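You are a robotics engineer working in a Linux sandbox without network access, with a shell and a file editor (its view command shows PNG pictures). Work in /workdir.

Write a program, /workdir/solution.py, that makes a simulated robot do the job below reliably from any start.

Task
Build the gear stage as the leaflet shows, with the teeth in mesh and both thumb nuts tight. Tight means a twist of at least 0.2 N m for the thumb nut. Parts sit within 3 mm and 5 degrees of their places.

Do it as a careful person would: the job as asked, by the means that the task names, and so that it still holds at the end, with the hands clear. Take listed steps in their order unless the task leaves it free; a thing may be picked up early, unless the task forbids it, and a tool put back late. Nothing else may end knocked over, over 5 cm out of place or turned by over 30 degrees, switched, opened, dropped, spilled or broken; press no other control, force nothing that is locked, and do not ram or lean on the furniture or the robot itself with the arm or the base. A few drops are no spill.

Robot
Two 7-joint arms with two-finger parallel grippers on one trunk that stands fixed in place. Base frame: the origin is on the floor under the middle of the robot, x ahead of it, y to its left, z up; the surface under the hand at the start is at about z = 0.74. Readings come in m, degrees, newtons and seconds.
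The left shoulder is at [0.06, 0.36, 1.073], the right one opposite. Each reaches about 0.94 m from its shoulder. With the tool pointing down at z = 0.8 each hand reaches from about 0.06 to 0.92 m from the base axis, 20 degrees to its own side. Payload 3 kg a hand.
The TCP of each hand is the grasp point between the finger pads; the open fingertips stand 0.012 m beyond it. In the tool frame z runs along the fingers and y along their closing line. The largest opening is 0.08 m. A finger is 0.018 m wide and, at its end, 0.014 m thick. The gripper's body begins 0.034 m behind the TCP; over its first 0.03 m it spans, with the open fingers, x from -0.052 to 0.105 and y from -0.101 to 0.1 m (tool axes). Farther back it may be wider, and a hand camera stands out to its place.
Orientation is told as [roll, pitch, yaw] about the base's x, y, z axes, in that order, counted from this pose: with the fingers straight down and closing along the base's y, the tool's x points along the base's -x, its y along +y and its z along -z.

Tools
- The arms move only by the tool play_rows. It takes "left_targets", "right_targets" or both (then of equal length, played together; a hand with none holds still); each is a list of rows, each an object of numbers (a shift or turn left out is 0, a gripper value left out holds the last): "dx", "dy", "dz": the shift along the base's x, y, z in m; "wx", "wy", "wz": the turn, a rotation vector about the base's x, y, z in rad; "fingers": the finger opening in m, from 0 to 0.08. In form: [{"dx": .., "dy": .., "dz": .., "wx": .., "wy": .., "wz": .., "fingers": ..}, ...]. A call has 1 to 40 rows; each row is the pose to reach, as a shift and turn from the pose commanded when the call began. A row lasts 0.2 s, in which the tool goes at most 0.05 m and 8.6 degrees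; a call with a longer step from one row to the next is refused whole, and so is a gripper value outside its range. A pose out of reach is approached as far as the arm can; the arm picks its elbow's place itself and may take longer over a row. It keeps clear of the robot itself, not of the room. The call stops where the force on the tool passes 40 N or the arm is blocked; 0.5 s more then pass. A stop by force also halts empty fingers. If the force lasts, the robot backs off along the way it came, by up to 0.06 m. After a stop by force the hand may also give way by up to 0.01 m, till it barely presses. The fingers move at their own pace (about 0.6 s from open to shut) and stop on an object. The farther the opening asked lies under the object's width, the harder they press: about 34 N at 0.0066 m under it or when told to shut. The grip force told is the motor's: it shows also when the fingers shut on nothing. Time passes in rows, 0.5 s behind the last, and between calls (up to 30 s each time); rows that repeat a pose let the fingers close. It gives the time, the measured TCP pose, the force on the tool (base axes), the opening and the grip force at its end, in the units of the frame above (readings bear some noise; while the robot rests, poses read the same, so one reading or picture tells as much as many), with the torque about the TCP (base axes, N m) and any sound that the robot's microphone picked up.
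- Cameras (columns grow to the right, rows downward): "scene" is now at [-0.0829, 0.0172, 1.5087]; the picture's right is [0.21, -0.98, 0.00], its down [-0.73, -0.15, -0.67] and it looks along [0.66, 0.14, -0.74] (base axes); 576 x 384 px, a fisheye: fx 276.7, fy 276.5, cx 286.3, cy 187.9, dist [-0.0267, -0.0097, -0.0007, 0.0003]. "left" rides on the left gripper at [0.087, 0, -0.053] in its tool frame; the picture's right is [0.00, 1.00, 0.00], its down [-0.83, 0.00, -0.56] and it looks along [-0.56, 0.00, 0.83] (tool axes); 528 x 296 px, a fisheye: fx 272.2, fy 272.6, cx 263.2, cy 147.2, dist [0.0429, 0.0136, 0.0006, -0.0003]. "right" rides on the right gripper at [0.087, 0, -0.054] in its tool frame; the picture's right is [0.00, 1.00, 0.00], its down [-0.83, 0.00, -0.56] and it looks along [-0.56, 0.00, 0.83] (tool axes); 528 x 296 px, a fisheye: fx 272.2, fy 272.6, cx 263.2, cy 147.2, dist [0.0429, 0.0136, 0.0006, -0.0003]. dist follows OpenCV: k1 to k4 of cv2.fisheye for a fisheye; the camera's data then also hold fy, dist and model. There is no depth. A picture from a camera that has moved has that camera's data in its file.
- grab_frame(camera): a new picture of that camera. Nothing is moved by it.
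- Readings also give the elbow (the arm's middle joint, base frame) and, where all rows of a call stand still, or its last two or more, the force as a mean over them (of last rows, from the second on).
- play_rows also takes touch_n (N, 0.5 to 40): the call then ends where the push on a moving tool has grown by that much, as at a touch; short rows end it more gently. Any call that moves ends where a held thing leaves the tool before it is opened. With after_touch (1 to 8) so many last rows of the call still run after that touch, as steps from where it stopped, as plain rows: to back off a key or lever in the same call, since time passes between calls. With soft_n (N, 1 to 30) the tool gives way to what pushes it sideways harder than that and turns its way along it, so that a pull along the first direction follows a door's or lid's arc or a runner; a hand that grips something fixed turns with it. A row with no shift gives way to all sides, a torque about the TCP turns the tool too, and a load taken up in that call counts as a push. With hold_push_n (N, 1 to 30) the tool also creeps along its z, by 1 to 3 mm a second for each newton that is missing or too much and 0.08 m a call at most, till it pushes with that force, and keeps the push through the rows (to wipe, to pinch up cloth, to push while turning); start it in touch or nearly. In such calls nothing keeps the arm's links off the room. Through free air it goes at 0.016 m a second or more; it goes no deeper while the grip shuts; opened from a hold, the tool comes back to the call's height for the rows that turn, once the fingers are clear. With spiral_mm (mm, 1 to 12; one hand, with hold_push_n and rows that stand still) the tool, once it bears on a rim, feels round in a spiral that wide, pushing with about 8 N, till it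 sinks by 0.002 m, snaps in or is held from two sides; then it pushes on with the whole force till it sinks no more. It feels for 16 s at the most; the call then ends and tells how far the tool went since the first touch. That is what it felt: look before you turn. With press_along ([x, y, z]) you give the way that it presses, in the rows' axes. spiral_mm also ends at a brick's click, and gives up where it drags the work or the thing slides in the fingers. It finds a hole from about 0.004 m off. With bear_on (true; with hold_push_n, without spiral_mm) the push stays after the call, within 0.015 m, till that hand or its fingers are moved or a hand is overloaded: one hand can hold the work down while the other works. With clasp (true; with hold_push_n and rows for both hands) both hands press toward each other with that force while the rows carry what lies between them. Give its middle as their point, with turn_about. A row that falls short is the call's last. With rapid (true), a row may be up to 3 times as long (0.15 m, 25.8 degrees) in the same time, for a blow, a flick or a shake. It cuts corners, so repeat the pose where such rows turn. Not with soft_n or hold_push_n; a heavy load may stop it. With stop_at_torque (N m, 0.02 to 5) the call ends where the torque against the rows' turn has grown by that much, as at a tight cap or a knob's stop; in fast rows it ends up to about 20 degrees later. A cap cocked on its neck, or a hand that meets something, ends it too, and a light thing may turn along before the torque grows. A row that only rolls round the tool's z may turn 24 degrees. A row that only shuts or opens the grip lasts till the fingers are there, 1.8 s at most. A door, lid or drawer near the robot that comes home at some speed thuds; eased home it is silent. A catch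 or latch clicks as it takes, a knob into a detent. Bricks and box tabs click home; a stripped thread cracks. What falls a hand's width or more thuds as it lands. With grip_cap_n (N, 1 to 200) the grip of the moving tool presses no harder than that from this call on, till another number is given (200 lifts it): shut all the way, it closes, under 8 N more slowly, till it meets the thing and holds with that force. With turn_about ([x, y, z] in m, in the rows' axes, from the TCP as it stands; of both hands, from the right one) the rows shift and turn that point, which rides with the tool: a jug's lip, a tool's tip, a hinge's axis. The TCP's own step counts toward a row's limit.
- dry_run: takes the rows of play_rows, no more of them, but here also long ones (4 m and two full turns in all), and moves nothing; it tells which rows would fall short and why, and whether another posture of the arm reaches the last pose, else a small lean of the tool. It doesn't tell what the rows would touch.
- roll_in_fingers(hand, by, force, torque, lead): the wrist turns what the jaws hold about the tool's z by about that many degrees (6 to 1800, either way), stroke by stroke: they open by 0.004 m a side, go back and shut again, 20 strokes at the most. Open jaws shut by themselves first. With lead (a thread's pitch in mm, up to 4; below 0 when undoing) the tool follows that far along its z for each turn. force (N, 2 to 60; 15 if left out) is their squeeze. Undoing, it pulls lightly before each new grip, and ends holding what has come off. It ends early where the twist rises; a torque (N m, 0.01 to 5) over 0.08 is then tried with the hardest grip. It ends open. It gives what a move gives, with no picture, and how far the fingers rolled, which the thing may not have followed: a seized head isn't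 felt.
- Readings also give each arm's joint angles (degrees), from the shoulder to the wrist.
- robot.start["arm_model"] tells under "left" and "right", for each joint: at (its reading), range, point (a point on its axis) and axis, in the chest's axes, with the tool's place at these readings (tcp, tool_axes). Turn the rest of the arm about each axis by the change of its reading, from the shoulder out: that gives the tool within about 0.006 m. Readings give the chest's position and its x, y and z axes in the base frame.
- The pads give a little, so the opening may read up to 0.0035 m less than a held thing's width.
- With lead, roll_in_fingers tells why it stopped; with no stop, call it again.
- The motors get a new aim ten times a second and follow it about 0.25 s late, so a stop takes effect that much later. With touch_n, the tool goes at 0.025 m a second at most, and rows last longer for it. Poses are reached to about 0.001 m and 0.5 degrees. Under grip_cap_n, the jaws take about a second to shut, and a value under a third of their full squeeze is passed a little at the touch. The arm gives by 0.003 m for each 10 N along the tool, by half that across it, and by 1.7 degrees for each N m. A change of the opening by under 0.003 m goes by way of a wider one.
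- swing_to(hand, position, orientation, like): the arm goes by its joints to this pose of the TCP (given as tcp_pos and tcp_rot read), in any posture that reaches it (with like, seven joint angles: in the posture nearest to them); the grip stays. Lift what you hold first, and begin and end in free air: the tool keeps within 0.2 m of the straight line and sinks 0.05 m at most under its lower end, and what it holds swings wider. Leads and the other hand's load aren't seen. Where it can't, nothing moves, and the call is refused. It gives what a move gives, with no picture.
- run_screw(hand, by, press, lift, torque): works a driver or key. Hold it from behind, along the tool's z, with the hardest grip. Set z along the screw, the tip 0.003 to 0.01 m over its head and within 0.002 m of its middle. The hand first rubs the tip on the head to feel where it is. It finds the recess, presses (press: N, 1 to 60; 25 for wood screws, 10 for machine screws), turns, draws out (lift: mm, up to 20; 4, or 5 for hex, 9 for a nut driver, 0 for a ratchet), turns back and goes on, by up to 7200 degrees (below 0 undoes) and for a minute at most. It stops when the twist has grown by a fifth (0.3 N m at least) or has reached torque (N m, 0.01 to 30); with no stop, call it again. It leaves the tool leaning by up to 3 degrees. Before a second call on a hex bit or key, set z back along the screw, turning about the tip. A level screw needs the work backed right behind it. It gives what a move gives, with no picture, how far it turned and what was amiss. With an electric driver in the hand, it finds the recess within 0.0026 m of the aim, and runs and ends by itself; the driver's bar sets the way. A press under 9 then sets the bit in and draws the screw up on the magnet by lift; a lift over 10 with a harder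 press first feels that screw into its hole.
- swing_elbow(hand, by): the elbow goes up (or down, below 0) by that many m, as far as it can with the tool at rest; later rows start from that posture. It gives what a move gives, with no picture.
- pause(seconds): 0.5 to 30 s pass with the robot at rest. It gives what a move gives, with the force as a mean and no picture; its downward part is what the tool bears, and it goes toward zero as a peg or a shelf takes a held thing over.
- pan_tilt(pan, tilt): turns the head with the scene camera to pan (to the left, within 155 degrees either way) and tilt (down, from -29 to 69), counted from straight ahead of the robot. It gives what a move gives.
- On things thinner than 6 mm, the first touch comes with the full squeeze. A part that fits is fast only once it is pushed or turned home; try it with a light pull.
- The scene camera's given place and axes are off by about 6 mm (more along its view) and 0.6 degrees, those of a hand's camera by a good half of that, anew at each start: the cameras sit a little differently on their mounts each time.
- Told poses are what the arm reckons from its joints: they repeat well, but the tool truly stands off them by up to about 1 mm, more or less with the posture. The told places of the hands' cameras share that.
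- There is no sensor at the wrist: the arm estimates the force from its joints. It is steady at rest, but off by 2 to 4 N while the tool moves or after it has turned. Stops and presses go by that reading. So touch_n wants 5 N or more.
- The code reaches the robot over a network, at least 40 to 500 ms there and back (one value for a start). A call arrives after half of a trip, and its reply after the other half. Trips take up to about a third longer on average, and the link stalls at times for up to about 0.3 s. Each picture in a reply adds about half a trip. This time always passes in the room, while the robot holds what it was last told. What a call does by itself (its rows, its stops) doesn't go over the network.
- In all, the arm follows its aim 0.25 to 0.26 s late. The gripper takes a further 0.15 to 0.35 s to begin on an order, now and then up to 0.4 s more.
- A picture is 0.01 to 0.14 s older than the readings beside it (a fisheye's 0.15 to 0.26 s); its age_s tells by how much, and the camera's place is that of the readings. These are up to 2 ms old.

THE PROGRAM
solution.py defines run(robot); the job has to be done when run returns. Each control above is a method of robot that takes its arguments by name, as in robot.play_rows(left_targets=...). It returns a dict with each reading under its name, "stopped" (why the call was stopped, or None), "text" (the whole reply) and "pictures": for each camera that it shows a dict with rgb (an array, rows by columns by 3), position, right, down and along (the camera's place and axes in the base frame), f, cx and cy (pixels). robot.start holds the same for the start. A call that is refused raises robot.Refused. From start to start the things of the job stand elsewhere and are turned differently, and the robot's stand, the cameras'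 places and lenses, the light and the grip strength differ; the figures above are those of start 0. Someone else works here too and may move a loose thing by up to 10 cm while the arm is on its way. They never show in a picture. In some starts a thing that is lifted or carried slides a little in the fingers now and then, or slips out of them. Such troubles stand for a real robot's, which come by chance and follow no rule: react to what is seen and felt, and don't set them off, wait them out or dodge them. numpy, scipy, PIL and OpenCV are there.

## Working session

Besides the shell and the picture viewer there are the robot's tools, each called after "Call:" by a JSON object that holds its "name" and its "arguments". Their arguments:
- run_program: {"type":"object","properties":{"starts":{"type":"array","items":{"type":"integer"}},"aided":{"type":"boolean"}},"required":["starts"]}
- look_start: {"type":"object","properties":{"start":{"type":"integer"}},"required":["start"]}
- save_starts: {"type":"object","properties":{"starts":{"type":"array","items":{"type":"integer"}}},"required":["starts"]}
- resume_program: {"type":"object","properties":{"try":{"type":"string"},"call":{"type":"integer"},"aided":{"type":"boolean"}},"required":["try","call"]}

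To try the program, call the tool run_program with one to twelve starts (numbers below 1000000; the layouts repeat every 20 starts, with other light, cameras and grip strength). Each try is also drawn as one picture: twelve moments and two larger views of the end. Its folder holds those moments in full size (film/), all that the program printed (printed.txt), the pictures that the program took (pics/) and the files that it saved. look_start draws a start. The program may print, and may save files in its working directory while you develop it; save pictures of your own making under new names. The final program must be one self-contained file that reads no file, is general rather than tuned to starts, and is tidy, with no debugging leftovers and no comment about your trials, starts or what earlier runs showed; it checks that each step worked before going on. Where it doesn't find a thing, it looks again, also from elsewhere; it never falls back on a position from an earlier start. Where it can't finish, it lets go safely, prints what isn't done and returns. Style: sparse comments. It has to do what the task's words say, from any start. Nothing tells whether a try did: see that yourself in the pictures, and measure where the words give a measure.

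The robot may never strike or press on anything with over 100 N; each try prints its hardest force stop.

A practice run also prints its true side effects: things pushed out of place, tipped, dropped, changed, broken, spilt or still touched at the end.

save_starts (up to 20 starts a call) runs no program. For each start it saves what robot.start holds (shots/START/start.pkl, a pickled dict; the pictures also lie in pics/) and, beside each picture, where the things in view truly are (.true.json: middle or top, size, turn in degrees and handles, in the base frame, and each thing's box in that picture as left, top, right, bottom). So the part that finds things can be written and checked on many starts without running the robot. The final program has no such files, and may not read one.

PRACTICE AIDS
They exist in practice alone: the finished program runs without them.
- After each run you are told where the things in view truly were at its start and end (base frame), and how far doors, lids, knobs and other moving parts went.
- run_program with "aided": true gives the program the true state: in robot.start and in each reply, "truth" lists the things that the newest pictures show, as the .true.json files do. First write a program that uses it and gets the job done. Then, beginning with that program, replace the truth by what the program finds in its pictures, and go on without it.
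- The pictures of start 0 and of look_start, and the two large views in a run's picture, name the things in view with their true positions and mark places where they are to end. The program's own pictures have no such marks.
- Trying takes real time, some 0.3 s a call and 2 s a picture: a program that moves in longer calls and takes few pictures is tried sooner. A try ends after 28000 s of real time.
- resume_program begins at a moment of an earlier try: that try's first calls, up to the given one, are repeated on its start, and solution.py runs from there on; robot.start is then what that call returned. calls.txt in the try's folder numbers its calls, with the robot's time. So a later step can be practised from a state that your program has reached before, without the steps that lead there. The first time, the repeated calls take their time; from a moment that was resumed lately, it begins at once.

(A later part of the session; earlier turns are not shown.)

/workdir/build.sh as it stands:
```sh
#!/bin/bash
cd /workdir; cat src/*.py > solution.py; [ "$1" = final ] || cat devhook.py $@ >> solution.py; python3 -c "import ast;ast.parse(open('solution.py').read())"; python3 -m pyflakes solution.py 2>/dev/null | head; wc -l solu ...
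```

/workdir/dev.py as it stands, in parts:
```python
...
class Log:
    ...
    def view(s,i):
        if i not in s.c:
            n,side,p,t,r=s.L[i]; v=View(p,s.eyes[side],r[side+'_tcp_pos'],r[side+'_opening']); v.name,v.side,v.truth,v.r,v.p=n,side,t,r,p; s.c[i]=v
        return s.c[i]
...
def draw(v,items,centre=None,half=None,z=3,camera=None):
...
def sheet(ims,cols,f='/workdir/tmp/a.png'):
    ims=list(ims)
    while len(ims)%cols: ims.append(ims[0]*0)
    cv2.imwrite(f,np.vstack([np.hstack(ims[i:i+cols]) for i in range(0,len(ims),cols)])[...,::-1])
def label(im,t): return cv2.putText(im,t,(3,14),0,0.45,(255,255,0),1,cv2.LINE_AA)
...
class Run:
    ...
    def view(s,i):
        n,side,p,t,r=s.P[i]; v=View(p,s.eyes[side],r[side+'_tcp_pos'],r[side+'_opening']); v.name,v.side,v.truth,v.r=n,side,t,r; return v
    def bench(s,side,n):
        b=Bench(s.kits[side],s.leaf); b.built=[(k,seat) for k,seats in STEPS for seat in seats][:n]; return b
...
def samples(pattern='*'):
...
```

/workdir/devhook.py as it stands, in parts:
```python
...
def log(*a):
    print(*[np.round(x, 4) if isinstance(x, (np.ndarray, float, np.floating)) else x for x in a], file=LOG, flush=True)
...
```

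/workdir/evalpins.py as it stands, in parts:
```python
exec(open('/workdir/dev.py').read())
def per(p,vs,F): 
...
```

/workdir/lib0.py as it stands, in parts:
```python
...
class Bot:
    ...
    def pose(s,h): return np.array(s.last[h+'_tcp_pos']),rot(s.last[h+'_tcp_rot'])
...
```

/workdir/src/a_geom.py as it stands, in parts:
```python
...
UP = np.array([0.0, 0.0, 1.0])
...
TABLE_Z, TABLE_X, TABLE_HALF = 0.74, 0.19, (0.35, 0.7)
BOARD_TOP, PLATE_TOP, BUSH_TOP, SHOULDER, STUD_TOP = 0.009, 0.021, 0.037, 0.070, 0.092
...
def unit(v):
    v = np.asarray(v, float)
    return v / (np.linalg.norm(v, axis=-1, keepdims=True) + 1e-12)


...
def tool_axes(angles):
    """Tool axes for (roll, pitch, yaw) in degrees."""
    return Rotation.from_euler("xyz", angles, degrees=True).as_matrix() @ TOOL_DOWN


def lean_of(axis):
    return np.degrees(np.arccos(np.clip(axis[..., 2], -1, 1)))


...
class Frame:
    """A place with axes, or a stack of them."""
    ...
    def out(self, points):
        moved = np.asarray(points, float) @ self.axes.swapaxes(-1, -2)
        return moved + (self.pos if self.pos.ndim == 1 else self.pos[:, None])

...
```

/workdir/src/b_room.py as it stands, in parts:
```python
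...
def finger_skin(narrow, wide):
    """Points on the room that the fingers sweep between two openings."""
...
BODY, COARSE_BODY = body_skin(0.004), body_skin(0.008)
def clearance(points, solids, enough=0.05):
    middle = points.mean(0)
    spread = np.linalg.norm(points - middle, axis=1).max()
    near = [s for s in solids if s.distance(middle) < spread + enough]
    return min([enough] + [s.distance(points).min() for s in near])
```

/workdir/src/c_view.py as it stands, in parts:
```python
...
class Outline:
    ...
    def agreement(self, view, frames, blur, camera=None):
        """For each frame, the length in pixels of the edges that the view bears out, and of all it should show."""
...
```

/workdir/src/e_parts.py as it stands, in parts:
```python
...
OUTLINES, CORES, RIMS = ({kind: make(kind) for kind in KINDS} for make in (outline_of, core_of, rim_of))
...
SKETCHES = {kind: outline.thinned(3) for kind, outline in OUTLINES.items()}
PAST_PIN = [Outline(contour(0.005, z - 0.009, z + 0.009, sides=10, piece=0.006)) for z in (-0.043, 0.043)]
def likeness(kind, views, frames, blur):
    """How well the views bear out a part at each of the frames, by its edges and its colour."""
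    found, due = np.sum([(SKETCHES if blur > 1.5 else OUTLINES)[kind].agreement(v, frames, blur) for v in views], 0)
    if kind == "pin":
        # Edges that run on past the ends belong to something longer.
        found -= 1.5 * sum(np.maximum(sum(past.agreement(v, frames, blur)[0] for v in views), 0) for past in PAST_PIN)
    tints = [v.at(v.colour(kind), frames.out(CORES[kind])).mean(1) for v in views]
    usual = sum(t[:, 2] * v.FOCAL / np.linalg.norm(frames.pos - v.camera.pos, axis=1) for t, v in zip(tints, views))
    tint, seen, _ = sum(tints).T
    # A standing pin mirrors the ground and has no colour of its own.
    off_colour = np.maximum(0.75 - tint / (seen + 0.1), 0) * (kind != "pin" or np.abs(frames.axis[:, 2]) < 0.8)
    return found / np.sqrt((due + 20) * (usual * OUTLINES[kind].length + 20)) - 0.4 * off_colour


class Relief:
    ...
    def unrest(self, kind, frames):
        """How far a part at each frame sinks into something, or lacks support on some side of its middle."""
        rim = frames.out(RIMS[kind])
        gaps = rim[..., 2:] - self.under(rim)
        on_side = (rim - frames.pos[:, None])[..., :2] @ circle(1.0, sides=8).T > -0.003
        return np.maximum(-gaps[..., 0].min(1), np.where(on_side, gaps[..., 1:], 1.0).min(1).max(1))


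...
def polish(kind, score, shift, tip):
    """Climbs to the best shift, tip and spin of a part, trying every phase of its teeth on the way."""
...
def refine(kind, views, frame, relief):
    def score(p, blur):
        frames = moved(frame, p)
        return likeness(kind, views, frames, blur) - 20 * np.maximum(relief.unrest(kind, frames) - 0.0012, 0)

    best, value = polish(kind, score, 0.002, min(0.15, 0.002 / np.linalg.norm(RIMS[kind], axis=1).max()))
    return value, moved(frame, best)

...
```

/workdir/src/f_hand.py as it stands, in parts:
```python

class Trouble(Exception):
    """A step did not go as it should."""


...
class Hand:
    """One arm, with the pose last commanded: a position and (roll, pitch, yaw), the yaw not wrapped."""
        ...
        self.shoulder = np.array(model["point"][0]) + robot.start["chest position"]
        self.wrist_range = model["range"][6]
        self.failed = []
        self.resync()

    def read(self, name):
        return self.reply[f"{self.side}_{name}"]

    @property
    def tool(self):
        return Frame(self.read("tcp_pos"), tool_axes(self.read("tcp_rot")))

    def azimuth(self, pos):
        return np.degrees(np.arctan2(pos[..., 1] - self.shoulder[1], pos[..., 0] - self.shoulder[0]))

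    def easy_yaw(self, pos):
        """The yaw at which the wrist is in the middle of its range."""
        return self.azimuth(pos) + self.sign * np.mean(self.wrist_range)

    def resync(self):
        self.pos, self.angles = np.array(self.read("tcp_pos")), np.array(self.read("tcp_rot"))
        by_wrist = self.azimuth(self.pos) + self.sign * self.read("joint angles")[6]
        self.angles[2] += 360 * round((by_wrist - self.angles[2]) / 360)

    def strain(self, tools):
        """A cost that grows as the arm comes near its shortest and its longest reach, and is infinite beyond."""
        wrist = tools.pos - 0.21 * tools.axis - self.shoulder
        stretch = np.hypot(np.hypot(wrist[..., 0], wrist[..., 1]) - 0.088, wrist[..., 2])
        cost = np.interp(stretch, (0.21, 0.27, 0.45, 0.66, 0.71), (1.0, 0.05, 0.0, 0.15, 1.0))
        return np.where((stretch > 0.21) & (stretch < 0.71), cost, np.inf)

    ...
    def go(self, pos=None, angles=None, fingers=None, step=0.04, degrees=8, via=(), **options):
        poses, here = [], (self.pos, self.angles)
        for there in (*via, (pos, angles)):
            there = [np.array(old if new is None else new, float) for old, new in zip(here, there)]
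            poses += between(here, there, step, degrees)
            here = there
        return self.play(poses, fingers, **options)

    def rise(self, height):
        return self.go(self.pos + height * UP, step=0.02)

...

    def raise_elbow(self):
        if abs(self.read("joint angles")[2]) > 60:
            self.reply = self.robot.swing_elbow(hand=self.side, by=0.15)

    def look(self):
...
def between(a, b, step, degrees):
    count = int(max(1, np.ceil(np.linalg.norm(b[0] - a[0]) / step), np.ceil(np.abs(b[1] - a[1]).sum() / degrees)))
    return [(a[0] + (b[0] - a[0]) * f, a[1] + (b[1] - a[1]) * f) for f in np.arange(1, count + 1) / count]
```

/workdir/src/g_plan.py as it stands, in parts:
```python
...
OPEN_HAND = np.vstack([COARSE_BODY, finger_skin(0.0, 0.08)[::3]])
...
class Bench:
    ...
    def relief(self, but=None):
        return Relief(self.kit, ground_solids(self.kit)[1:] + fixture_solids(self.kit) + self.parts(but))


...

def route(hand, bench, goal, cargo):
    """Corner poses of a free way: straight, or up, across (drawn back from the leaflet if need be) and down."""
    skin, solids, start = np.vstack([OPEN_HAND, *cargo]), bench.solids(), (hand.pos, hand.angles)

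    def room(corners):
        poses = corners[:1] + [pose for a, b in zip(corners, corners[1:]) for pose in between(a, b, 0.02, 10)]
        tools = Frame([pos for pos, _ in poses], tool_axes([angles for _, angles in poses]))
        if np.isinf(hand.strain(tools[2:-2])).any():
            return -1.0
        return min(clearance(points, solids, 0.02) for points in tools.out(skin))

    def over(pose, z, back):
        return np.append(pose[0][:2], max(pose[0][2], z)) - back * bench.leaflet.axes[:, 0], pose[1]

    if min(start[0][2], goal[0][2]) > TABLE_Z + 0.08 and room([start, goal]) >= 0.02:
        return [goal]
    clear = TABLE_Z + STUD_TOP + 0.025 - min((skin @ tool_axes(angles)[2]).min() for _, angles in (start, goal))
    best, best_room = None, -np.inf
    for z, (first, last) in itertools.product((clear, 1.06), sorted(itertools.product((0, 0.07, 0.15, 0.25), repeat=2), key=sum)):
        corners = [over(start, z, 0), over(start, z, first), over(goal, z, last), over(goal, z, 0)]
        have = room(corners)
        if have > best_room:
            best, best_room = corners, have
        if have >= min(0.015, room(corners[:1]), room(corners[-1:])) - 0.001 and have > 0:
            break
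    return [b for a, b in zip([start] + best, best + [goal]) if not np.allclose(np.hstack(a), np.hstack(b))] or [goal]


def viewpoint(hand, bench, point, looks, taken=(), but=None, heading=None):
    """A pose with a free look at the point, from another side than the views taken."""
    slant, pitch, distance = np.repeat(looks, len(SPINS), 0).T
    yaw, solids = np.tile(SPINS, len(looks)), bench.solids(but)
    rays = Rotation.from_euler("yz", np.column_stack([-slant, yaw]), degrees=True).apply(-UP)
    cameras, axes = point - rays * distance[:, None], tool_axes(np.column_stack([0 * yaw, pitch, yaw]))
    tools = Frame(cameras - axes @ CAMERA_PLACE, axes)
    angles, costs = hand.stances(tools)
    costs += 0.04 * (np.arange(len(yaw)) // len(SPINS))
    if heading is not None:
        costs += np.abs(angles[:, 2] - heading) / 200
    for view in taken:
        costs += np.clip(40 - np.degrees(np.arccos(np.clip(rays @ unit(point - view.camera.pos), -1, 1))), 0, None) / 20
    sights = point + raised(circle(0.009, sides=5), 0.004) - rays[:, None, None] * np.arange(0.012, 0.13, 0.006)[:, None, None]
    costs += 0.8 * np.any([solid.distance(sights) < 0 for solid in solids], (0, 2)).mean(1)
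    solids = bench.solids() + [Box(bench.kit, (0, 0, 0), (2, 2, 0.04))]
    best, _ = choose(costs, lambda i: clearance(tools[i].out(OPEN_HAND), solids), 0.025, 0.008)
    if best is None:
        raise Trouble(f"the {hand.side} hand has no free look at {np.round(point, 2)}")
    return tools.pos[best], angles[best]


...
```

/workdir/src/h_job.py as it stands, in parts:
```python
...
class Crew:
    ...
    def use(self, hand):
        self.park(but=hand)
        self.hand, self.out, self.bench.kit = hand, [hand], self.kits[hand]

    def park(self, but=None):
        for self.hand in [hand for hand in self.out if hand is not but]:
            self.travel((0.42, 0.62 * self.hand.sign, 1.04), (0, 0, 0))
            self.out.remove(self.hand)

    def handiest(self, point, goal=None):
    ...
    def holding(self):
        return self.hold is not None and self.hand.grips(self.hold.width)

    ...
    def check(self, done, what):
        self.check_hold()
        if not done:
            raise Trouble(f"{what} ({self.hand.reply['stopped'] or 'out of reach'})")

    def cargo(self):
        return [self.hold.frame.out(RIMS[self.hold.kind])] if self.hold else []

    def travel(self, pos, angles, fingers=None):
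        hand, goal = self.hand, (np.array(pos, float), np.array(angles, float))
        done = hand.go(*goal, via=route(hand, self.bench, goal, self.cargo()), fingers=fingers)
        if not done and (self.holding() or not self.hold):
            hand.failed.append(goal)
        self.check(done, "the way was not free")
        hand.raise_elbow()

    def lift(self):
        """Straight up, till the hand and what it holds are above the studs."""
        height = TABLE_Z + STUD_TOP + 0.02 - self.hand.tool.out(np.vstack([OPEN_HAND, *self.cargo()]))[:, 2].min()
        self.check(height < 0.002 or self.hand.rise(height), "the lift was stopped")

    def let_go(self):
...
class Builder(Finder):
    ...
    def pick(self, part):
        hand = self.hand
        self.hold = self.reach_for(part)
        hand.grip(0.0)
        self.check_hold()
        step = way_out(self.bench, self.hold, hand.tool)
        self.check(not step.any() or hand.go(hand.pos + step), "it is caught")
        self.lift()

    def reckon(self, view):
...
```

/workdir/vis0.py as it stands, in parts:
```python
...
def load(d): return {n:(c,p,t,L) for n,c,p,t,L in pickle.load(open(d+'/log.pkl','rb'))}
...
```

Call:
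{"name": "run_program", "arguments": {"starts": [1], "aided": true}}

```text
start 1: the program ran to its end; ended at 76 s after 84 calls; force stops 0; side effects: none; picture: runs/018_start1/film.png
truly, at the start (base frame, m): axle pin middle [0.54, 0.09, 0.778], turned -90.0 degrees; axle pin middle [0.54, 0.14, 0.778], turned -90.0 degrees; axle pin middle [0.54, 0.19, 0.778], turned -90.0 degrees; brass pinion middle [0.581, -0.124, 0.754], turned 164.0 degrees; double gear middle [0.528, 0.335, 0.75], turned 57.0 degrees; output gear middle [0.311, -0.374, 0.759], turned 25.0 degrees; short spacer middle [0.645, -0.318, 0.745], turned -13.0 degrees; short spacer middle [0.543, 0.055, 0.754], turned 39.0 degrees; long spacer middle [0.446, 0.083, 0.76], turned -54.0 degrees; bridge bar middle [0.535, -0.08, 0.765], turned -90.0 degrees; thumb nut middle [0.54, -0.221, 0.757], turned -172.0 degrees; thumb nut middle [0.281, -0.128, 0.748], turned -47.0 degrees; gear plate middle [0.405, -0.08, 0.79], turned -90.0 degrees; gear kit board middle [0.455, -0.08, 0.754], turned -90.0 degrees; gear stage leaflet middle [0.739, -0.045, 0.873], turned -87.0 degrees
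truly, at the end (base frame, m): axle pin middle [0.54, 0.09, 0.778], turned -90.0 degrees; axle pin middle [0.54, 0.14, 0.778], turned -90.0 degrees; axle pin middle [0.54, 0.19, 0.778], turned -90.0 degrees; brass pinion middle [0.581, -0.124, 0.754], turned 164.0 degrees; double gear middle [0.528, 0.335, 0.75], turned 57.0 degrees; output gear middle [0.311, -0.374, 0.759], turned 25.0 degrees; short spacer middle [0.645, -0.318, 0.745], turned -13.0 degrees; short spacer middle [0.543, 0.055, 0.754], turned 39.0 degrees; long spacer middle [0.446, 0.083, 0.76], turned -54.0 degrees; bridge bar middle [0.535, -0.08, 0.765], turned -90.0 degrees; thumb nut middle [0.54, -0.221, 0.757], turned -172.0 degrees; thumb nut middle [0.281, -0.128, 0.748], turned -47.0 degrees; gear plate middle [0.405, -0.08, 0.79], turned -90.0 degrees; gear kit board middle [0.455, -0.08, 0.754], turned -90.0 degrees
every row is in reach ['stopped', 'text', 'every row is in reach', 'truth', 'pictures']
left (0.42, -0.62) 0.31 -0.37 ['ok', 'ok', 'ok', 'ok', 'ok', 'ok', 'ok']
left (0.42, -0.62) 0.28 -0.33 ['ok', 'ok', 'ok', 'ok', 'ok', 'ok', 'ok']
left (0.42, -0.62) 0.27 -0.25 ['ok', 'ok', 'ok', 'ok', 'ok', 'ok', 'ok']
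left (0.42, -0.62) 0.33 -0.42 ['short', 'short', 'short', 'short', 'short', 'short', 'short']
left (0.2, -0.8) 0.31 -0.37 ['ok', 'ok', 'ok', 'ok', 'ok', 'ok', 'ok']
left (0.2, -0.8) 0.28 -0.33 ['ok', 'ok', 'ok', 'ok', 'ok', 'ok', 'ok']
left (0.2, -0.8) 0.27 -0.25 ['ok', 'ok', 'ok', 'ok', 'ok', 'ok', 'ok']
left (0.2, -0.8) 0.33 -0.42 ['short', 'short', 'short', 'short', 'short', 'short', 'short']
right 0.31 -0.37 0 q3 before 5.1 False [-57.6, -96.0, 89.3, 173.8, 89.9, 96.1, -51.5] [-0.039, -0.0502, 1.0409] ['right hand out of reach, approached as far as the arm can: row 5 (row 5: joint 2, 4 at its end (1 is at the shoulder); short by 0.011 m and 0.0 degrees)']
right 0.31 -0.37 120 q3 before 21.8 False [-57.7, -96.8, 89.4, 173.7, 89.9, 96.7, -171.1] [-0.038, -0.051, 1.0361] ['right hand out of reach, approached as far as the arm can: row 5 (row 5: joint 2, 4 at its end (1 is at the shoulder); short by 0.011 m and 0.0 degrees)']
right 0.28 -0.33 0 q3 before 75.0 False [-48.1, -98.4, 86.7, 173.9, 87.7, 98.5, -41.8] [-0.0881, -0.0721, 1.0311] ['right hand out of reach, approached as far as the arm can: row 5 (row 5: joint 2, 4 at its end (1 is at the shoulder); short by 0.04 m and 0.0 degrees)']
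right 0.28 -0.33 120 q3 before 33.8 False [-48.5, -98.7, 86.8, 173.7, 87.5, 98.8, -162.2] [-0.0861, -0.0709, 1.0301] ['right hand out of reach, approached as far as the arm can: row 5 (row 5: joint 2, 4 at its end (1 is at the shoulder); short by 0.04 m and 0.0 degrees)']
right 0.26 -0.3 0 q3 before 74.7 False [-42.7, -92.2, 83.5, 173.8, 83.9, 92.8, -36.7] [-0.117, -0.085, 1.0701] ['right hand out of reach, approached as far as the arm can: row 5 (row 5: joint 4 at its end (1 is at the shoulder); short by 0.022 m and 0.0 degrees)']
right 0.26 -0.3 120 q3 before 23.3 False [-42.6, -90.3, 83.2, 173.7, 83.3, 90.9, -156.3] [-0.1168, -0.086, 1.0809] ['right hand out of reach, approached as far as the arm can: row 5 (row 5: joint 4 at its end (1 is at the shoulder); short by 0.022 m and 0.0 degrees)']
t 76 calls 28 pics 0 cpu 1 mem 85
```

```bash
cd /workdir && python3 - <<'E'
import pickle,numpy as np,glob
P,M=pickle.load(open('runs/016_start41/log.pkl','rb'))
r=P[46][4]
for s in('left','right'): print(s,r[s+'_tcp_pos'],r[s+'_joint angles'],r[s+'_elbow'])
for d in sorted(glob.glob('runs/016_*/log.pkl')):
    P,M=pickle.load(open(d,'rb'))
    for s in('left','right'):
        z=np.array([p[4][s+'_elbow'][2] for p in P if p[1]==s]); q=np.array([p[4][s+'_joint angles'] for p in P if p[1]==s])
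        zp=np.array([p[4][s+'_elbow'][2] for p in P if p[1]!=s])
        print(d[5:16],s,'elbow z min/10%/med',np.round([z.min(),np.percentile(z,10),np.median(z)],2),'parked min',zp.min().round(2),'|q5| max',np.abs(q[:,4]).max(),'q3',q[:,2].min(),q[:,2].max(),'q1',q[:,0].min(),q[:,0].max())
E
grep -n "by': 0.15" runs/016_start41/log.txt | cut -c1-260 | head -8; grep -c "by': 0.15" runs/016_*/log.txt
```

```text
left [0.3203, -0.3355, 0.8465] [44.5, 57.2, 36.6, 74.2, -35.6, 59.9, -19.0] [0.241, 0.1141, 1.189]
right [0.4203, -0.6202, 1.04] [-69.3, -18.5, 32.4, 140.4, 11.7, 56.0, -44.9] [0.0888, -0.3121, 1.3951]
016_start26 left elbow z min/10%/med [1.23 1.28 1.31] parked min 1.39 |q5| max 41.8 q3 -4.6 47.0 q1 -12.4 43.8
016_start26 right elbow z min/10%/med [1.23 1.33 1.37] parked min 1.39 |q5| max 37.0 q3 -15.4 58.3 q1 -43.7 29.8
016_start40 left elbow z min/10%/med [1.22 1.3  1.35] parked min 1.38 |q5| max 38.0 q3 3.9 163.1 q1 -135.1 33.9
016_start40 right elbow z min/10%/med [1.24 1.27 1.36] parked min 1.38 |q5| max 60.8 q3 -2.1 157.8 q1 -131.8 28.3
016_start41 left elbow z min/10%/med [1.19 1.31 1.34] parked min 1.39 |q5| max 35.6 q3 -3.8 42.2 q1 -23.4 50.0
016_start41 right elbow z min/10%/med [1.35 1.36 1.38] parked min 1.39 |q5| max 18.6 q3 -4.0 44.5 q1 -8.6 20.3
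016_start42 left elbow z min/10%/med [1.23 1.29 1.32] parked min 1.38 |q5| max 47.2 q3 -8.8 59.4 q1 -22.9 50.2
016_start42 right elbow z min/10%/med [1.21 1.23 1.3 ] parked min 1.39 |q5| max 48.2 q3 0.8 58.2 q1 -17.2 36.6
016_start51 left elbow z min/10%/med [1.27 1.29 1.32] parked min 1.39 |q5| max 33.5 q3 -7.6 42.5 q1 -17.3 38.6
016_start51 right elbow z min/10%/med [1.18 1.25 1.28] parked min 1.39 |q5| max 44.2 q3 -5.7 49.7 q1 -40.1 40.8
016_start55 left elbow z min/10%/med [1.24 1.27 1.34] parked min 1.39 |q5| max 42.0 q3 1.3 53.3 q1 -22.7 44.5
016_start55 right elbow z min/10%/med [1.3  1.33 1.37] parked min 1.38 |q5| max 36.8 q3 -0.4 160.7 q1 -156.2 32.4
261:   #166 t349 l {'hand': 'left', 'by': 0.15} [0.421, 0.619, 1.0401] [0.0, 0.2, -0.2] 0.08 [-4.6, -1.8, 2.2] q3 112.0 
runs/016_start26/log.txt:1
runs/016_start40/log.txt:40
runs/016_start41/log.txt:1
runs/016_start42/log.txt:2
runs/016_start51/log.txt:0
runs/016_start55/log.txt:21
```

```bash
cd /workdir && cat > probe.py <<'E'

def _run(robot):
    L, R = Hand(robot, 'left'), Hand(robot, 'right')
    def why(h): return [l[-110:] for l in h.reply['text'].split('\n') if 'reach' in l]
    R.go((0.42, -0.62, 1.04), (0, 0, 0)); L.go((0.45, -0.1, 1.0), (0, 0, -90))
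    for park in ((0.42, -0.62, 1.04), (0.25, -0.76, 1.04), (0.1, -0.8, 1.04)):
        R.go(park); print('park', park, R.read('joint angles'), R.read('elbow'))
        for x, y, yaw in ((0.288, -0.349, -52), (0.31, -0.374, -140), (0.26, -0.33, -100), (0.26, -0.33, -20), (0.26, -0.33, -200)):
            ok = [L.go((0.36, -0.2, 0.85), (0, 0, yaw)), L.go((x, y, 0.85))]; w = why(L); ok.append(L.rise(0.1))
            print('  left', x, y, yaw, ok, L.pos.round(3), w, why(L))
            L.go((0.36, -0.2, 0.85))
    L.go((0.25, 0.76, 1.04), (0, 0, 0), via=[((0.45, 0.2, 1.04), None)]); print(L.read('joint angles'))
    for like in ((-130, 20, 160, 130, 0, 60, -30), (55, -10, 0, 130, 0, 55, -55)):
        t = robot.t
        L.reply = robot.swing_to(hand='left', position=list(map(float, L.pos)), orientation=[0, 0, 0], like=list(like)); print(L.read('joint angles'), L.read('tcp_pos'), robot.t - t, L.reply['stopped'])
E
./build.sh probe.py
```

```text
1663 solution.py
```

Call:
{"name": "run_program", "arguments": {"starts": [1]}}

```text
start 1: the program ran to its end; ended at 154 s after 72 calls; force stops 0; side effects: none; picture: runs/019_start1/film.png
truly, at the start (base frame, m): axle pin middle [0.54, 0.09, 0.778], turned -90.0 degrees; axle pin middle [0.54, 0.14, 0.778], turned -90.0 degrees; axle pin middle [0.54, 0.19, 0.778], turned -90.0 degrees; brass pinion middle [0.581, -0.124, 0.754], turned 164.0 degrees; double gear middle [0.528, 0.335, 0.75], turned 57.0 degrees; output gear middle [0.311, -0.374, 0.759], turned 25.0 degrees; short spacer middle [0.645, -0.318, 0.745], turned -13.0 degrees; short spacer middle [0.543, 0.055, 0.754], turned 39.0 degrees; long spacer middle [0.446, 0.083, 0.76], turned -54.0 degrees; bridge bar middle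 [0.535, -0.08, 0.765], turned -90.0 degrees; thumb nut middle [0.54, -0.221, 0.757], turned -172.0 degrees; thumb nut middle [0.281, -0.128, 0.748], turned -47.0 degrees; gear plate middle [0.405, -0.08, 0.79], turned -90.0 degrees; gear kit board middle [0.455, -0.08, 0.754], turned -90.0 degrees; gear stage leaflet middle [0.739, -0.045, 0.873], turned -87.0 degrees
truly, at the end (base frame, m): axle pin middle [0.54, 0.09, 0.778], turned -90.0 degrees; axle pin middle [0.54, 0.14, 0.778], turned -90.0 degrees; axle pin middle [0.54, 0.19, 0.778], turned -90.0 degrees; brass pinion middle [0.581, -0.124, 0.754], turned 164.0 degrees; double gear middle [0.528, 0.335, 0.75], turned 57.0 degrees; output gear middle [0.311, -0.374, 0.759], turned 25.0 degrees; short spacer middle [0.645, -0.318, 0.745], turned -13.0 degrees; short spacer middle [0.543, 0.055, 0.754], turned 39.0 degrees; long spacer middle [0.446, 0.083, 0.76], turned -54.0 degrees; bridge bar middle [0.535, -0.08, 0.765], turned -90.0 degrees; thumb nut middle [0.54, -0.221, 0.757], turned -172.0 degrees; thumb nut middle [0.281, -0.128, 0.748], turned -47.0 degrees
park (0.42, -0.62, 1.04) [-10.5, -17.2, -24.5, 140.6, -8.6, 55.4, -29.3] [0.032, -0.39, 1.3969]
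  left 0.288 -0.349 -52 [True, True, True] [ 0.288 -0.349  0.95 ] [] []
  left 0.31 -0.374 -140 [True, True, True] [ 0.31  -0.374  0.95 ] [] []
  left 0.26 -0.33 -100 [True, True, True] [ 0.26 -0.33  0.95] [] []
  left 0.26 -0.33 -20 [True, True, True] [ 0.26 -0.33  0.95] [] []
  left 0.26 -0.33 -200 [True, True, True] [ 0.26 -0.33  0.95] [] []
park (0.25, -0.76, 1.04) [-22.2, -21.0, -40.8, 140.4, -16.1, 56.8, -52.3] [-0.011, -0.389, 1.3901]
  left 0.288 -0.349 -52 [True, True, True] [ 0.288 -0.349  0.95 ] [] []
  left 0.31 -0.374 -140 [True, True, True] [ 0.31  -0.374  0.95 ] [] []
  left 0.26 -0.33 -100 [True, True, True] [ 0.26 -0.33  0.95] [] []
  left 0.26 -0.33 -20 [True, True, True] [ 0.26 -0.33  0.95] [] []
  left 0.26 -0.33 -200 [True, True, True] [ 0.26 -0.33  0.95] [] []
park (0.1, -0.8, 1.04) [-31.3, -25.5, -50.8, 140.1, -23.0, 58.7, -66.9] [-0.0489, -0.368, 1.3811]
  left 0.288 -0.349 -52 [True, True, True] [ 0.288 -0.349  0.95 ] [] []
  left 0.31 -0.374 -140 [True, True, True] [ 0.31  -0.374  0.95 ] [] []
  left 0.26 -0.33 -100 [True, True, True] [ 0.26 -0.33  0.95] [] []
  left 0.26 -0.33 -20 [True, True, True] [ 0.26 -0.33  0.95] [] []
  left 0.26 -0.33 -200 [True, True, True] [ 0.26 -0.33  0.95] [] []
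[-155.4, 74.6, 111.5, 134.8, -63.9, 93.5, -16.8]
[-156.6, 72.1, 111.3, 135.1, -62.5, 91.3, -17.7] [0.2497, 0.7596, 1.0401] 0.8999999999999773 None
[-1.5, -31.8, -59.0, 139.4, -30.7, 62.0, -40.6] [0.25, 0.7595, 1.0399] 6.600000000000023 None
t 154 calls 72 pics 0 cpu 1 mem 85
```

```bash
cd /workdir
cp -r src tmp/src_ctx5 && python3 - <<'E'
import re
def sub(f, a, b, n=1):
    s = open(f).read(); assert s.count(a) >= 1, (f, a); open(f, 'w').write(s.replace(a, b, n))
# hand posture
sub('src/f_hand.py', '''    def raise_elbow(self):
        if abs(self.read("joint angles")[2]) > 60:
            self.reply = self.robot.swing_elbow(hand=self.side, by=0.15)
''', '''    @property
    def wound(self):
        """How far the upper arm has turned away from its plain posture."""
        return abs(self.read("joint angles")[2])

    def unwind(self, pos):
        self.reply = self.robot.swing_to(hand=self.side, position=list(pos), orientation=[0, 0, 0], like=PLAIN_POSTURE)
        self.resync()
''')
sub('src/f_hand.py', '''

class Trouble(Exception):''', '''

PARKING, PLAIN_POSTURE = (0.35, 0.75, 1.06), [-53, -12, 0, 135, 0, 57, -53]


class Trouble(Exception):''')
sub('src/h_job.py', '''        self.park(but=hand)
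        self.hand, self.out''', '''        self.park(but=hand if hand.wound < 95 else None)
        self.hand, self.out''')
sub('src/h_job.py', '''            self.travel((0.42, 0.62 * self.hand.sign, 1.04), (0, 0, 0))
            self.out.remove(self.hand)
''', '''            hand, pos = self.hand, np.multiply(PARKING, (1, self.hand.sign, 1))
            try:
                self.travel(pos, (0, 0, 0))
            except Trouble:
                if np.linalg.norm(hand.pos - pos) > 0.25:
                    raise
            if hand.wound > 35 or np.linalg.norm(hand.pos - pos) > 0.01:
                hand.unwind(pos)
            self.out.remove(hand)
''')
sub('src/h_job.py', '''        done = hand.go(*goal, via=route(hand, self.bench, goal, self.cargo()), fingers=fingers)
        if not done and (self.holding() or not self.hold):
            hand.failed.append(goal)
        self.check(done, "the way was not free")
        hand.raise_elbow()

    def lift(self):
        """Straight up, till the hand and what it holds are above the studs."""
        height = TABLE_Z + STUD_TOP + 0.02 - self.hand.tool.out(np.vstack([OPEN_HAND, *self.cargo()]))[:, 2].min()
        self.check(height < 0.002 or self.hand.rise(height), "the lift was stopped")
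''', '''        corners = route(hand, self.bench, goal, self.skin())
        if self.hold:
            done = hand.go(*corners[0], step=0.02) and (len(corners) == 1 or hand.go(*goal, via=corners[1:-1], step=0.03))
        else:
            done = hand.go(*goal, via=corners[:-1], fingers=fingers)
        if not done and (self.holding() or not self.hold):
            hand.failed.append(goal)
        self.check(done, "the way was not free")

    def lift(self):
        """Up above the studs; where the arm cannot rise straight, also toward the middle of its reach."""
        hand = self.hand
        for aside in (0, 0.05):
            height = TABLE_Z + STUD_TOP + 0.02 - hand.tool.out(self.skin())[:, 2].min()
            inward = unit((hand.shoulder + (0.45, 0, 0) - hand.pos) * (1, 1, 0))
            done = height < 0.002 or hand.go(hand.pos + height * UP + aside * inward, step=0.02)
            if done or hand.reply["stopped"]:
                return self.check(done, "the lift was stopped")
        raise Trouble("the arm cannot rise")
''')
sub('src/h_job.py', '''    def cargo(self):
        return [self.hold.frame.out(RIMS[self.hold.kind])] if self.hold else []
''', '''    def skin(self):
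        """Points on the hand and on what it holds."""
        if self.hold is None:
            return OPEN_HAND
        return np.vstack([COARSE_BODY, finger_skin(self.hold.width, self.hold.width)[::3], self.hold.frame.out(RIMS[self.hold.kind])])
''')
sub('src/h_job.py', '''        self.check(not step.any() or hand.go(hand.pos + step), "it is caught")
        self.lift()
''', '''        self.check(not step.any() or hand.go(hand.pos + step), "it is caught")
''')
s = open('src/g_plan.py').read()
a, b = s.index('def route('), s.index('def viewpoint(')
s = s[:a] + '''def route(hand, bench, goal, skin):
    """Corner poses of a free way: up as little as will do, across (drawn back from the leaflet if need be) and down."""
    solids, start = bench.solids(), (hand.pos, hand.angles)

    def room(corners):
        poses = corners[:1] + [pose for a, b in zip(corners, corners[1:]) for pose in between(a, b, 0.015, 10)]
        tools = Frame([pos for pos, _ in poses], tool_axes([angles for _, angles in poses]))
        if np.isinf(hand.strain(tools[2:-2])).any():
            return -1.0
        return min(clearance(points, solids, 0.02) for points in tools.out(skin))

    def over(pose, z, back=0.0):
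        """The pose, raised till the skin is above that height."""
        height = max(pose[0][2], z - (skin @ tool_axes(pose[1])[2]).min())
        return np.append(pose[0][:2], height) - back * bench.leaflet.axes[:, 0], pose[1]

    def way(corners):
        return [b for a, b in zip([start] + corners, corners + [goal]) if not np.allclose(np.hstack(a), np.hstack(b))] or [goal]

    clear = TABLE_Z + STUD_TOP + 0.025
    for z in np.arange(TABLE_Z + (0.06 if skin is OPEN_HAND else 0.045), clear, 0.012):
        corners = [over(start, z), over(goal, z)]
        if room(corners) >= (0.02 if skin is OPEN_HAND else 0.012):
            return way(corners)
    best, best_room = None, -np.inf
    for z, (first, last) in itertools.product((clear, 1.03), sorted(itertools.product((0, 0.07, 0.15, 0.25), repeat=2), key=sum)):
        corners = [over(start, z), over(start, z, first), over(goal, z, last), over(goal, z)]
        have = room(corners)
        if have > best_room:
            best, best_room = corners, have
        if have >= min(0.015, room(corners[:1]), room(corners[-1:])) - 0.001 and have > 0:
            break
    return way(best)


''' + s[b:]
open('src/g_plan.py', 'w').write(s)
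E
grep -n "cargo" src/*.py devhook.py
```

```text
(no output)
```

```bash
cd /workdir && python3 - <<'E'
def sub(f, a, b, n=1):
    s = open(f).read(); assert s.count(a) >= 1, (f, a); open(f, 'w').write(s.replace(a, b, n))
sub('src/g_plan.py', '''    clear = TABLE_Z + STUD_TOP + 0.025
    for z in np.arange(TABLE_Z + (0.06 if skin is OPEN_HAND else 0.045), clear, 0.012):
        corners = [over(start, z), over(goal, z)]
        if room(corners) >= (0.02 if skin is OPEN_HAND else 0.012):
''', '''    clear, (low, margin) = TABLE_Z + STUD_TOP + 0.025, (0.07, 0.02) if skin is OPEN_HAND else (0.045, 0.012)
    for z in np.arange(TABLE_Z + low, clear, 0.012):
        corners = [over(start, z), over(goal, z)]
        if room(corners) >= margin:
''')
sub('src/e_parts.py', '''    found, due = np.sum([(SKETCHES if blur > 1.5 else OUTLINES)[kind].agreement(v, frames, blur) for v in views], 0)
    if kind == "pin":
        # Edges that run on past the ends belong to something longer.
        found -= 1.5 * sum(np.maximum(sum(past.agreement(v, frames, blur)[0] for v in views), 0) for past in PAST_PIN)
''', '''    each = np.array([(SKETCHES if blur > 1.5 else OUTLINES)[kind].agreement(v, frames, blur) for v in views])
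    found, due = each.sum(0)
    if kind == "pin":
        # Any straight edge is like a pin's, so every view must agree, and the edges must not run on past the ends.
        found -= 3 * np.maximum(0.25 / (1 + blur) * each[:, 1] - each[:, 0], 0).sum(0)
        found -= 1.5 * sum(np.maximum(sum(past.agreement(v, frames, blur)[0] for v in views), 0) for past in PAST_PIN)
''')
sub('src/e_parts.py', '''        return likeness(kind, views, frames, blur) - 20 * np.maximum(relief.unrest(kind, frames) - 0.0012, 0)

    best, value = polish(kind, score, 0.002, min(0.15, 0.002 / np.linalg.norm(RIMS[kind], axis=1).max()))
''', '''        return likeness(kind, views, frames, blur) - (50 if kind == "pin" else 20) * np.maximum(relief.unrest(kind, frames) - 0.0012, 0)

    tip = 0.0 if kind == "pin" and lean_of(frame.axis) < 5 else min(0.15, 0.002 / np.linalg.norm(RIMS[kind], axis=1).max())
    best, value = polish(kind, score, 0.002, tip)
''')
E
time python3 evalpins.py 2>&1 | cut -c1-150
```

```text
42 [31, 32] 2.8 
      0.53 [0.459, 0.118, 0.745] lean 90 false[0.3, -0.3] 
      0.48 [0.459, 0.191, 0.745] lean 90 false[0.36, -0.3] 
      0.41 [0.64, 0.065, 0.757] lean 83 TRUE [-1.7  4.1  3.1] tilt 90[0.2, 0.43] 
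      0.33 [0.619, 0.07, 0.778] lean 0 false[-0.1, 0.41]
42 [59, 60] 1.8 
      0.50 [0.643, 0.063, 0.754] lean 90 TRUE [0.6 1.7 0.2] tilt 90[0.47, 0.28]
42 [53, 54] 1.8 
      0.58 [0.642, 0.064, 0.754] lean 90 TRUE [0.1 2.8 0.2] tilt 90[0.47, 0.41] 
      0.46 [0.689, 0.291, 0.791] lean 0 false[0.0, -0.21] 
      0.28 [0.775, 0.245, 0.745] lean 90 false[-0.3, -0.31] 
      0.21 [0.469, -0.084, 0.789] lean 0 false[-0.7, 0.47]
42 [66, 67] 1.1 
      0.49 [0.551, -0.023, 0.783] lean 75 false[0.49, -0.3] 
      0.48 [0.628, -0.06, 0.778] lean 0 false[0.48, 0.0] 
      0.46 [0.594, -0.025, 0.79] lean 0 false[0.4, 0.0] 
      0.35 [0.692, 0.287, 0.792] lean 0 false[0.0, -0.24]
43 [18, 19] 1.9 
      0.50 [0.553, -0.014, 0.754] lean 90 TRUE [ 1.5 -1.9  0.2] tilt 90[0.45, 0.34]
   close 0.40 [0.547, -0.012, 0.754] lean 90 TRUE [-4.3 -0.2  0.2] tilt 90[0.4, -0.33]
   close 0.41 [0.556, -0.014, 0.754] lean 90 TRUE [ 4.7 -1.6  0.2] tilt 90[0.37, 0.37]
43 [23, 24] 2.3 
      0.54 [0.528, 0.03, 0.754] lean 90 TRUE [ 1.5 -0.8  0.2] tilt 90[0.4, 0.47] 
      0.52 [0.566, -0.02, 0.754] lean 90 TRUE [ 1.9 -0.3  0.2] tilt 90[0.54, 0.37] 
      0.38 [0.719, 0.038, 0.745] lean 90 false[-0.3, 0.37] 
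      0.24 [0.691, -0.008, 0.745] lean 90 false[-0.3, 0.22]
   close 0.37 [0.56, -0.017, 0.754] lean 90 TRUE [-3.9  3.1  0.2] tilt 90[0.25, -0.49]
   close 0.49 [0.561, -0.017, 0.754] lean 90 TRUE [-3.2  3.1  0.2] tilt 90[0.24, 0.4]
43 [28, 29] 2.4 
      0.61 [0.781, 0.123, 0.745] lean 90 false[-0.3, 0.24] 
      0.53 [0.406, 0.078, 0.754] lean 90 TRUE [ 4.8 -1.6  0.2] tilt 90[0.45, -0.3] 
      0.49 [0.785, 0.079, 0.745] lean 90 false[-0.3, 0.46] 
      0.19 [0.782, 0.042, 0.745] lean 90 false[-0.3, -0.11]
   close 0.31 [0.602, -0.034, 0.771] lean 49 false[0.34, 0.22]
   close 0.27 [0.586, -0.021, 0.769] lean 60 false[0.25, 0.12]
49 [18, 19] 2.4 
      0.56 [0.508, 0.131, 0.754] lean 90 TRUE [ 4.9 -0.6  0.2] tilt 90[0.55, 0.25] 
      0.21 [0.704, 0.166, 0.745] lean 90 false[-0.3, 0.18]
   close 0.25 [0.5, 0.134, 0.754] lean 90 TRUE [-3.3  1.7  0.2] tilt 90[-0.68, 0.15]
   close 0.42 [0.505, 0.133, 0.754] lean 90 TRUE [2.1 1.3 0.2] tilt 90[0.02, 0.38]
49 [23, 24] 1.4 
      0.57 [0.781, 0.22, 0.769] lean 0 false[0.0, 0.46] 
      0.49 [0.509, 0.131, 0.754] lean 90 TRUE [ 5.9 -1.5  0.2] tilt 90[-0.94, 0.42] 
      0.46 [0.526, 0.12, 0.773] lean 79 false[-1.55, 0.46] 
      0.39 [0.764, 0.198, 0.745] lean 90 false[-0.3, 0.09]
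   close 0.17 [0.668, 0.001, 0.745] lean 90 TRUE [-6.4  2.2  0.2] tilt 90[0.42, -0.28]
   close 0.17 [0.673, 0.004, 0.745] lean 90 TRUE [-0.6  4.7  0.2] tilt 90[0.09, -0.05]
49 [28, 29] 2.2 
      0.45 [0.496, 0.085, 0.754] lean 90 TRUE [2.9 1.3 0.2] tilt 90[-0.01, 0.43] 
      0.24 [0.673, 0.0, 0.745] lean 90 TRUE [-0.7  1.2  0.2] tilt 90[-0.3, 0.21] 
      0.23 [0.74, 0.196, 0.769] lean 0 false[0.0, 0.23] 
      0.18 [0.735, 0.21, 0.745] lean 90 false[-0.3, 0.13]
   close 0.04 [0.526, 0.129, 0.754] lean 90 TRUE [-0.6 10.4  0.2] tilt 90[-0.41, -0.44]
   close 0.20 [0.531, 0.125, 0.774] lean 46 false[0.18, 0.08]
52 [18, 19] 1.8 
      0.52 [0.504, 0.063, 0.754] lean 90 TRUE [1.6 1.6 0.2] tilt 90[0.33, 0.35] 
      0.32 [0.587, 0.27, 0.778] lean 0 false[0.31, -0.29] 
      0.31 [0.675, 0.188, 0.745] lean 90 false[-0.3, 0.27] 
      0.17 [0.675, 0.17, 0.769] lean 0 false[0.0, 0.17]
   close 0.36 [0.503, 0.059, 0.759] lean 79 TRUE [ 0.7 -2.1  5.3] tilt 90[0.41, 0.19]
   close 0.37 [0.503, 0.062, 0.754] lean 90 TRUE [0.8 1.3 0.2] tilt 90[0.15, 0.23]
52 [23, 24] 1.6 
      0.49 [0.496, 0.055, 0.754] lean 90 TRUE [-8.6 -7.   0.2] tilt 90[0.39, 0.39] 
      0.17 [0.318, 0.221, 0.778] lean 0 false[0.11, 0.0]
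   close 0.52 [0.506, 0.062, 0.754] lean 90 false[0.36, 0.42]
   close 0.48 [0.505, 0.06, 0.754] lean 90 false[0.34, 0.21]
52 [28, 29] 2.1 
      0.57 [0.501, 0.059, 0.754] lean 90 TRUE [-3.5 -2.6  0.2] tilt 90[0.55, 0.46] 
      0.25 [0.673, 0.175, 0.745] lean 90 false[0.18, 0.11] 
      0.19 [0.495, 0.042, 0.754] lean 90 TRUE [ 4.5 -1.6  0.2] tilt 90[0.01, -0.03]
   close 0.68 [0.483, 0.185, 0.778] lean 0 TRUE [-0.2 -0.2 -0. ] tilt 0[0.59, 0.52]
   close 0.54 [0.483, 0.185, 0.778] lean 0 TRUE [-0.  -0.3 -0. ] tilt 0[0.54, 0.34]
real	0m34.767s
user	0m49.157s
sys	0m0.848s
```

```bash
cd /workdir && cat > showpins.py <<'E'
exec(open('/workdir/dev.py').read())
ims=[]
for R,k,a,b,T in samples('017*'):
    row=[]
    for i in range(a+2,a+5):
        v=R.view(i); t=min([t for t in v.truth if t['name']=='axle pin'],key=lambda t:np.linalg.norm(np.subtract(t['centre'],T['centre'])))
        print(k,i,t['centre'],t['yaw'],t['tilt'],end=' | ')
        row.append(label(draw(v,[],np.array(t['centre']),75,z=1.4),'%d %d'%(k,i)))
    print(); ims+=row
sheet(ims,9)
E
python3 showpins.py
```

```text
43 20 [0.551, -0.012, 0.754] -29.0 90 | 43 21 [0.551, -0.012, 0.754] -29.0 90 | 43 22 [0.551, -0.012, 0.754] -29.0 90 | 
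43 25 [0.564, -0.02, 0.754] 151.0 90 | 43 26 [0.564, -0.02, 0.754] 151.0 90 | 43 27 [0.564, -0.02, 0.754] 151.0 90 | 
43 30 [0.593, -0.037, 0.754] 150.0 90 | 43 31 [0.593, -0.037, 0.754] 150.0 90 | 43 32 [0.593, -0.037, 0.754] 150.0 90 | 
49 20 [0.503, 0.132, 0.754] -30.0 90 | 49 21 [0.503, 0.132, 0.754] -30.0 90 | 49 22 [0.503, 0.132, 0.754] -30.0 90 | 
49 25 [0.674, -0.001, 0.745] -9.0 90 | 49 26 [0.674, -0.001, 0.745] -9.0 90 | 49 27 [0.674, -0.001, 0.745] -9.0 90 | 
49 30 [0.527, 0.119, 0.754] -29.0 90 | 49 31 [0.527, 0.119, 0.754] -29.0 90 | 49 32 [0.527, 0.119, 0.754] -29.0 90 | 
52 20 [0.502, 0.061, 0.754] -178.0 90 | 52 21 [0.502, 0.061, 0.754] -178.0 90 | 52 22 [0.502, 0.061, 0.754] -178.0 90 | 
52 25 [0.49, 0.044, 0.754] -11.0 90 | 52 26 [0.49, 0.044, 0.754] -11.0 90 | 52 27 [0.49, 0.044, 0.754] -11.0 90 | 
52 30 [0.483, 0.185, 0.778] -90.0 0 | 52 31 [0.483, 0.185, 0.778] -90.0 0 | 52 32 [0.483, 0.185, 0.778] -90.0 0 | 
```

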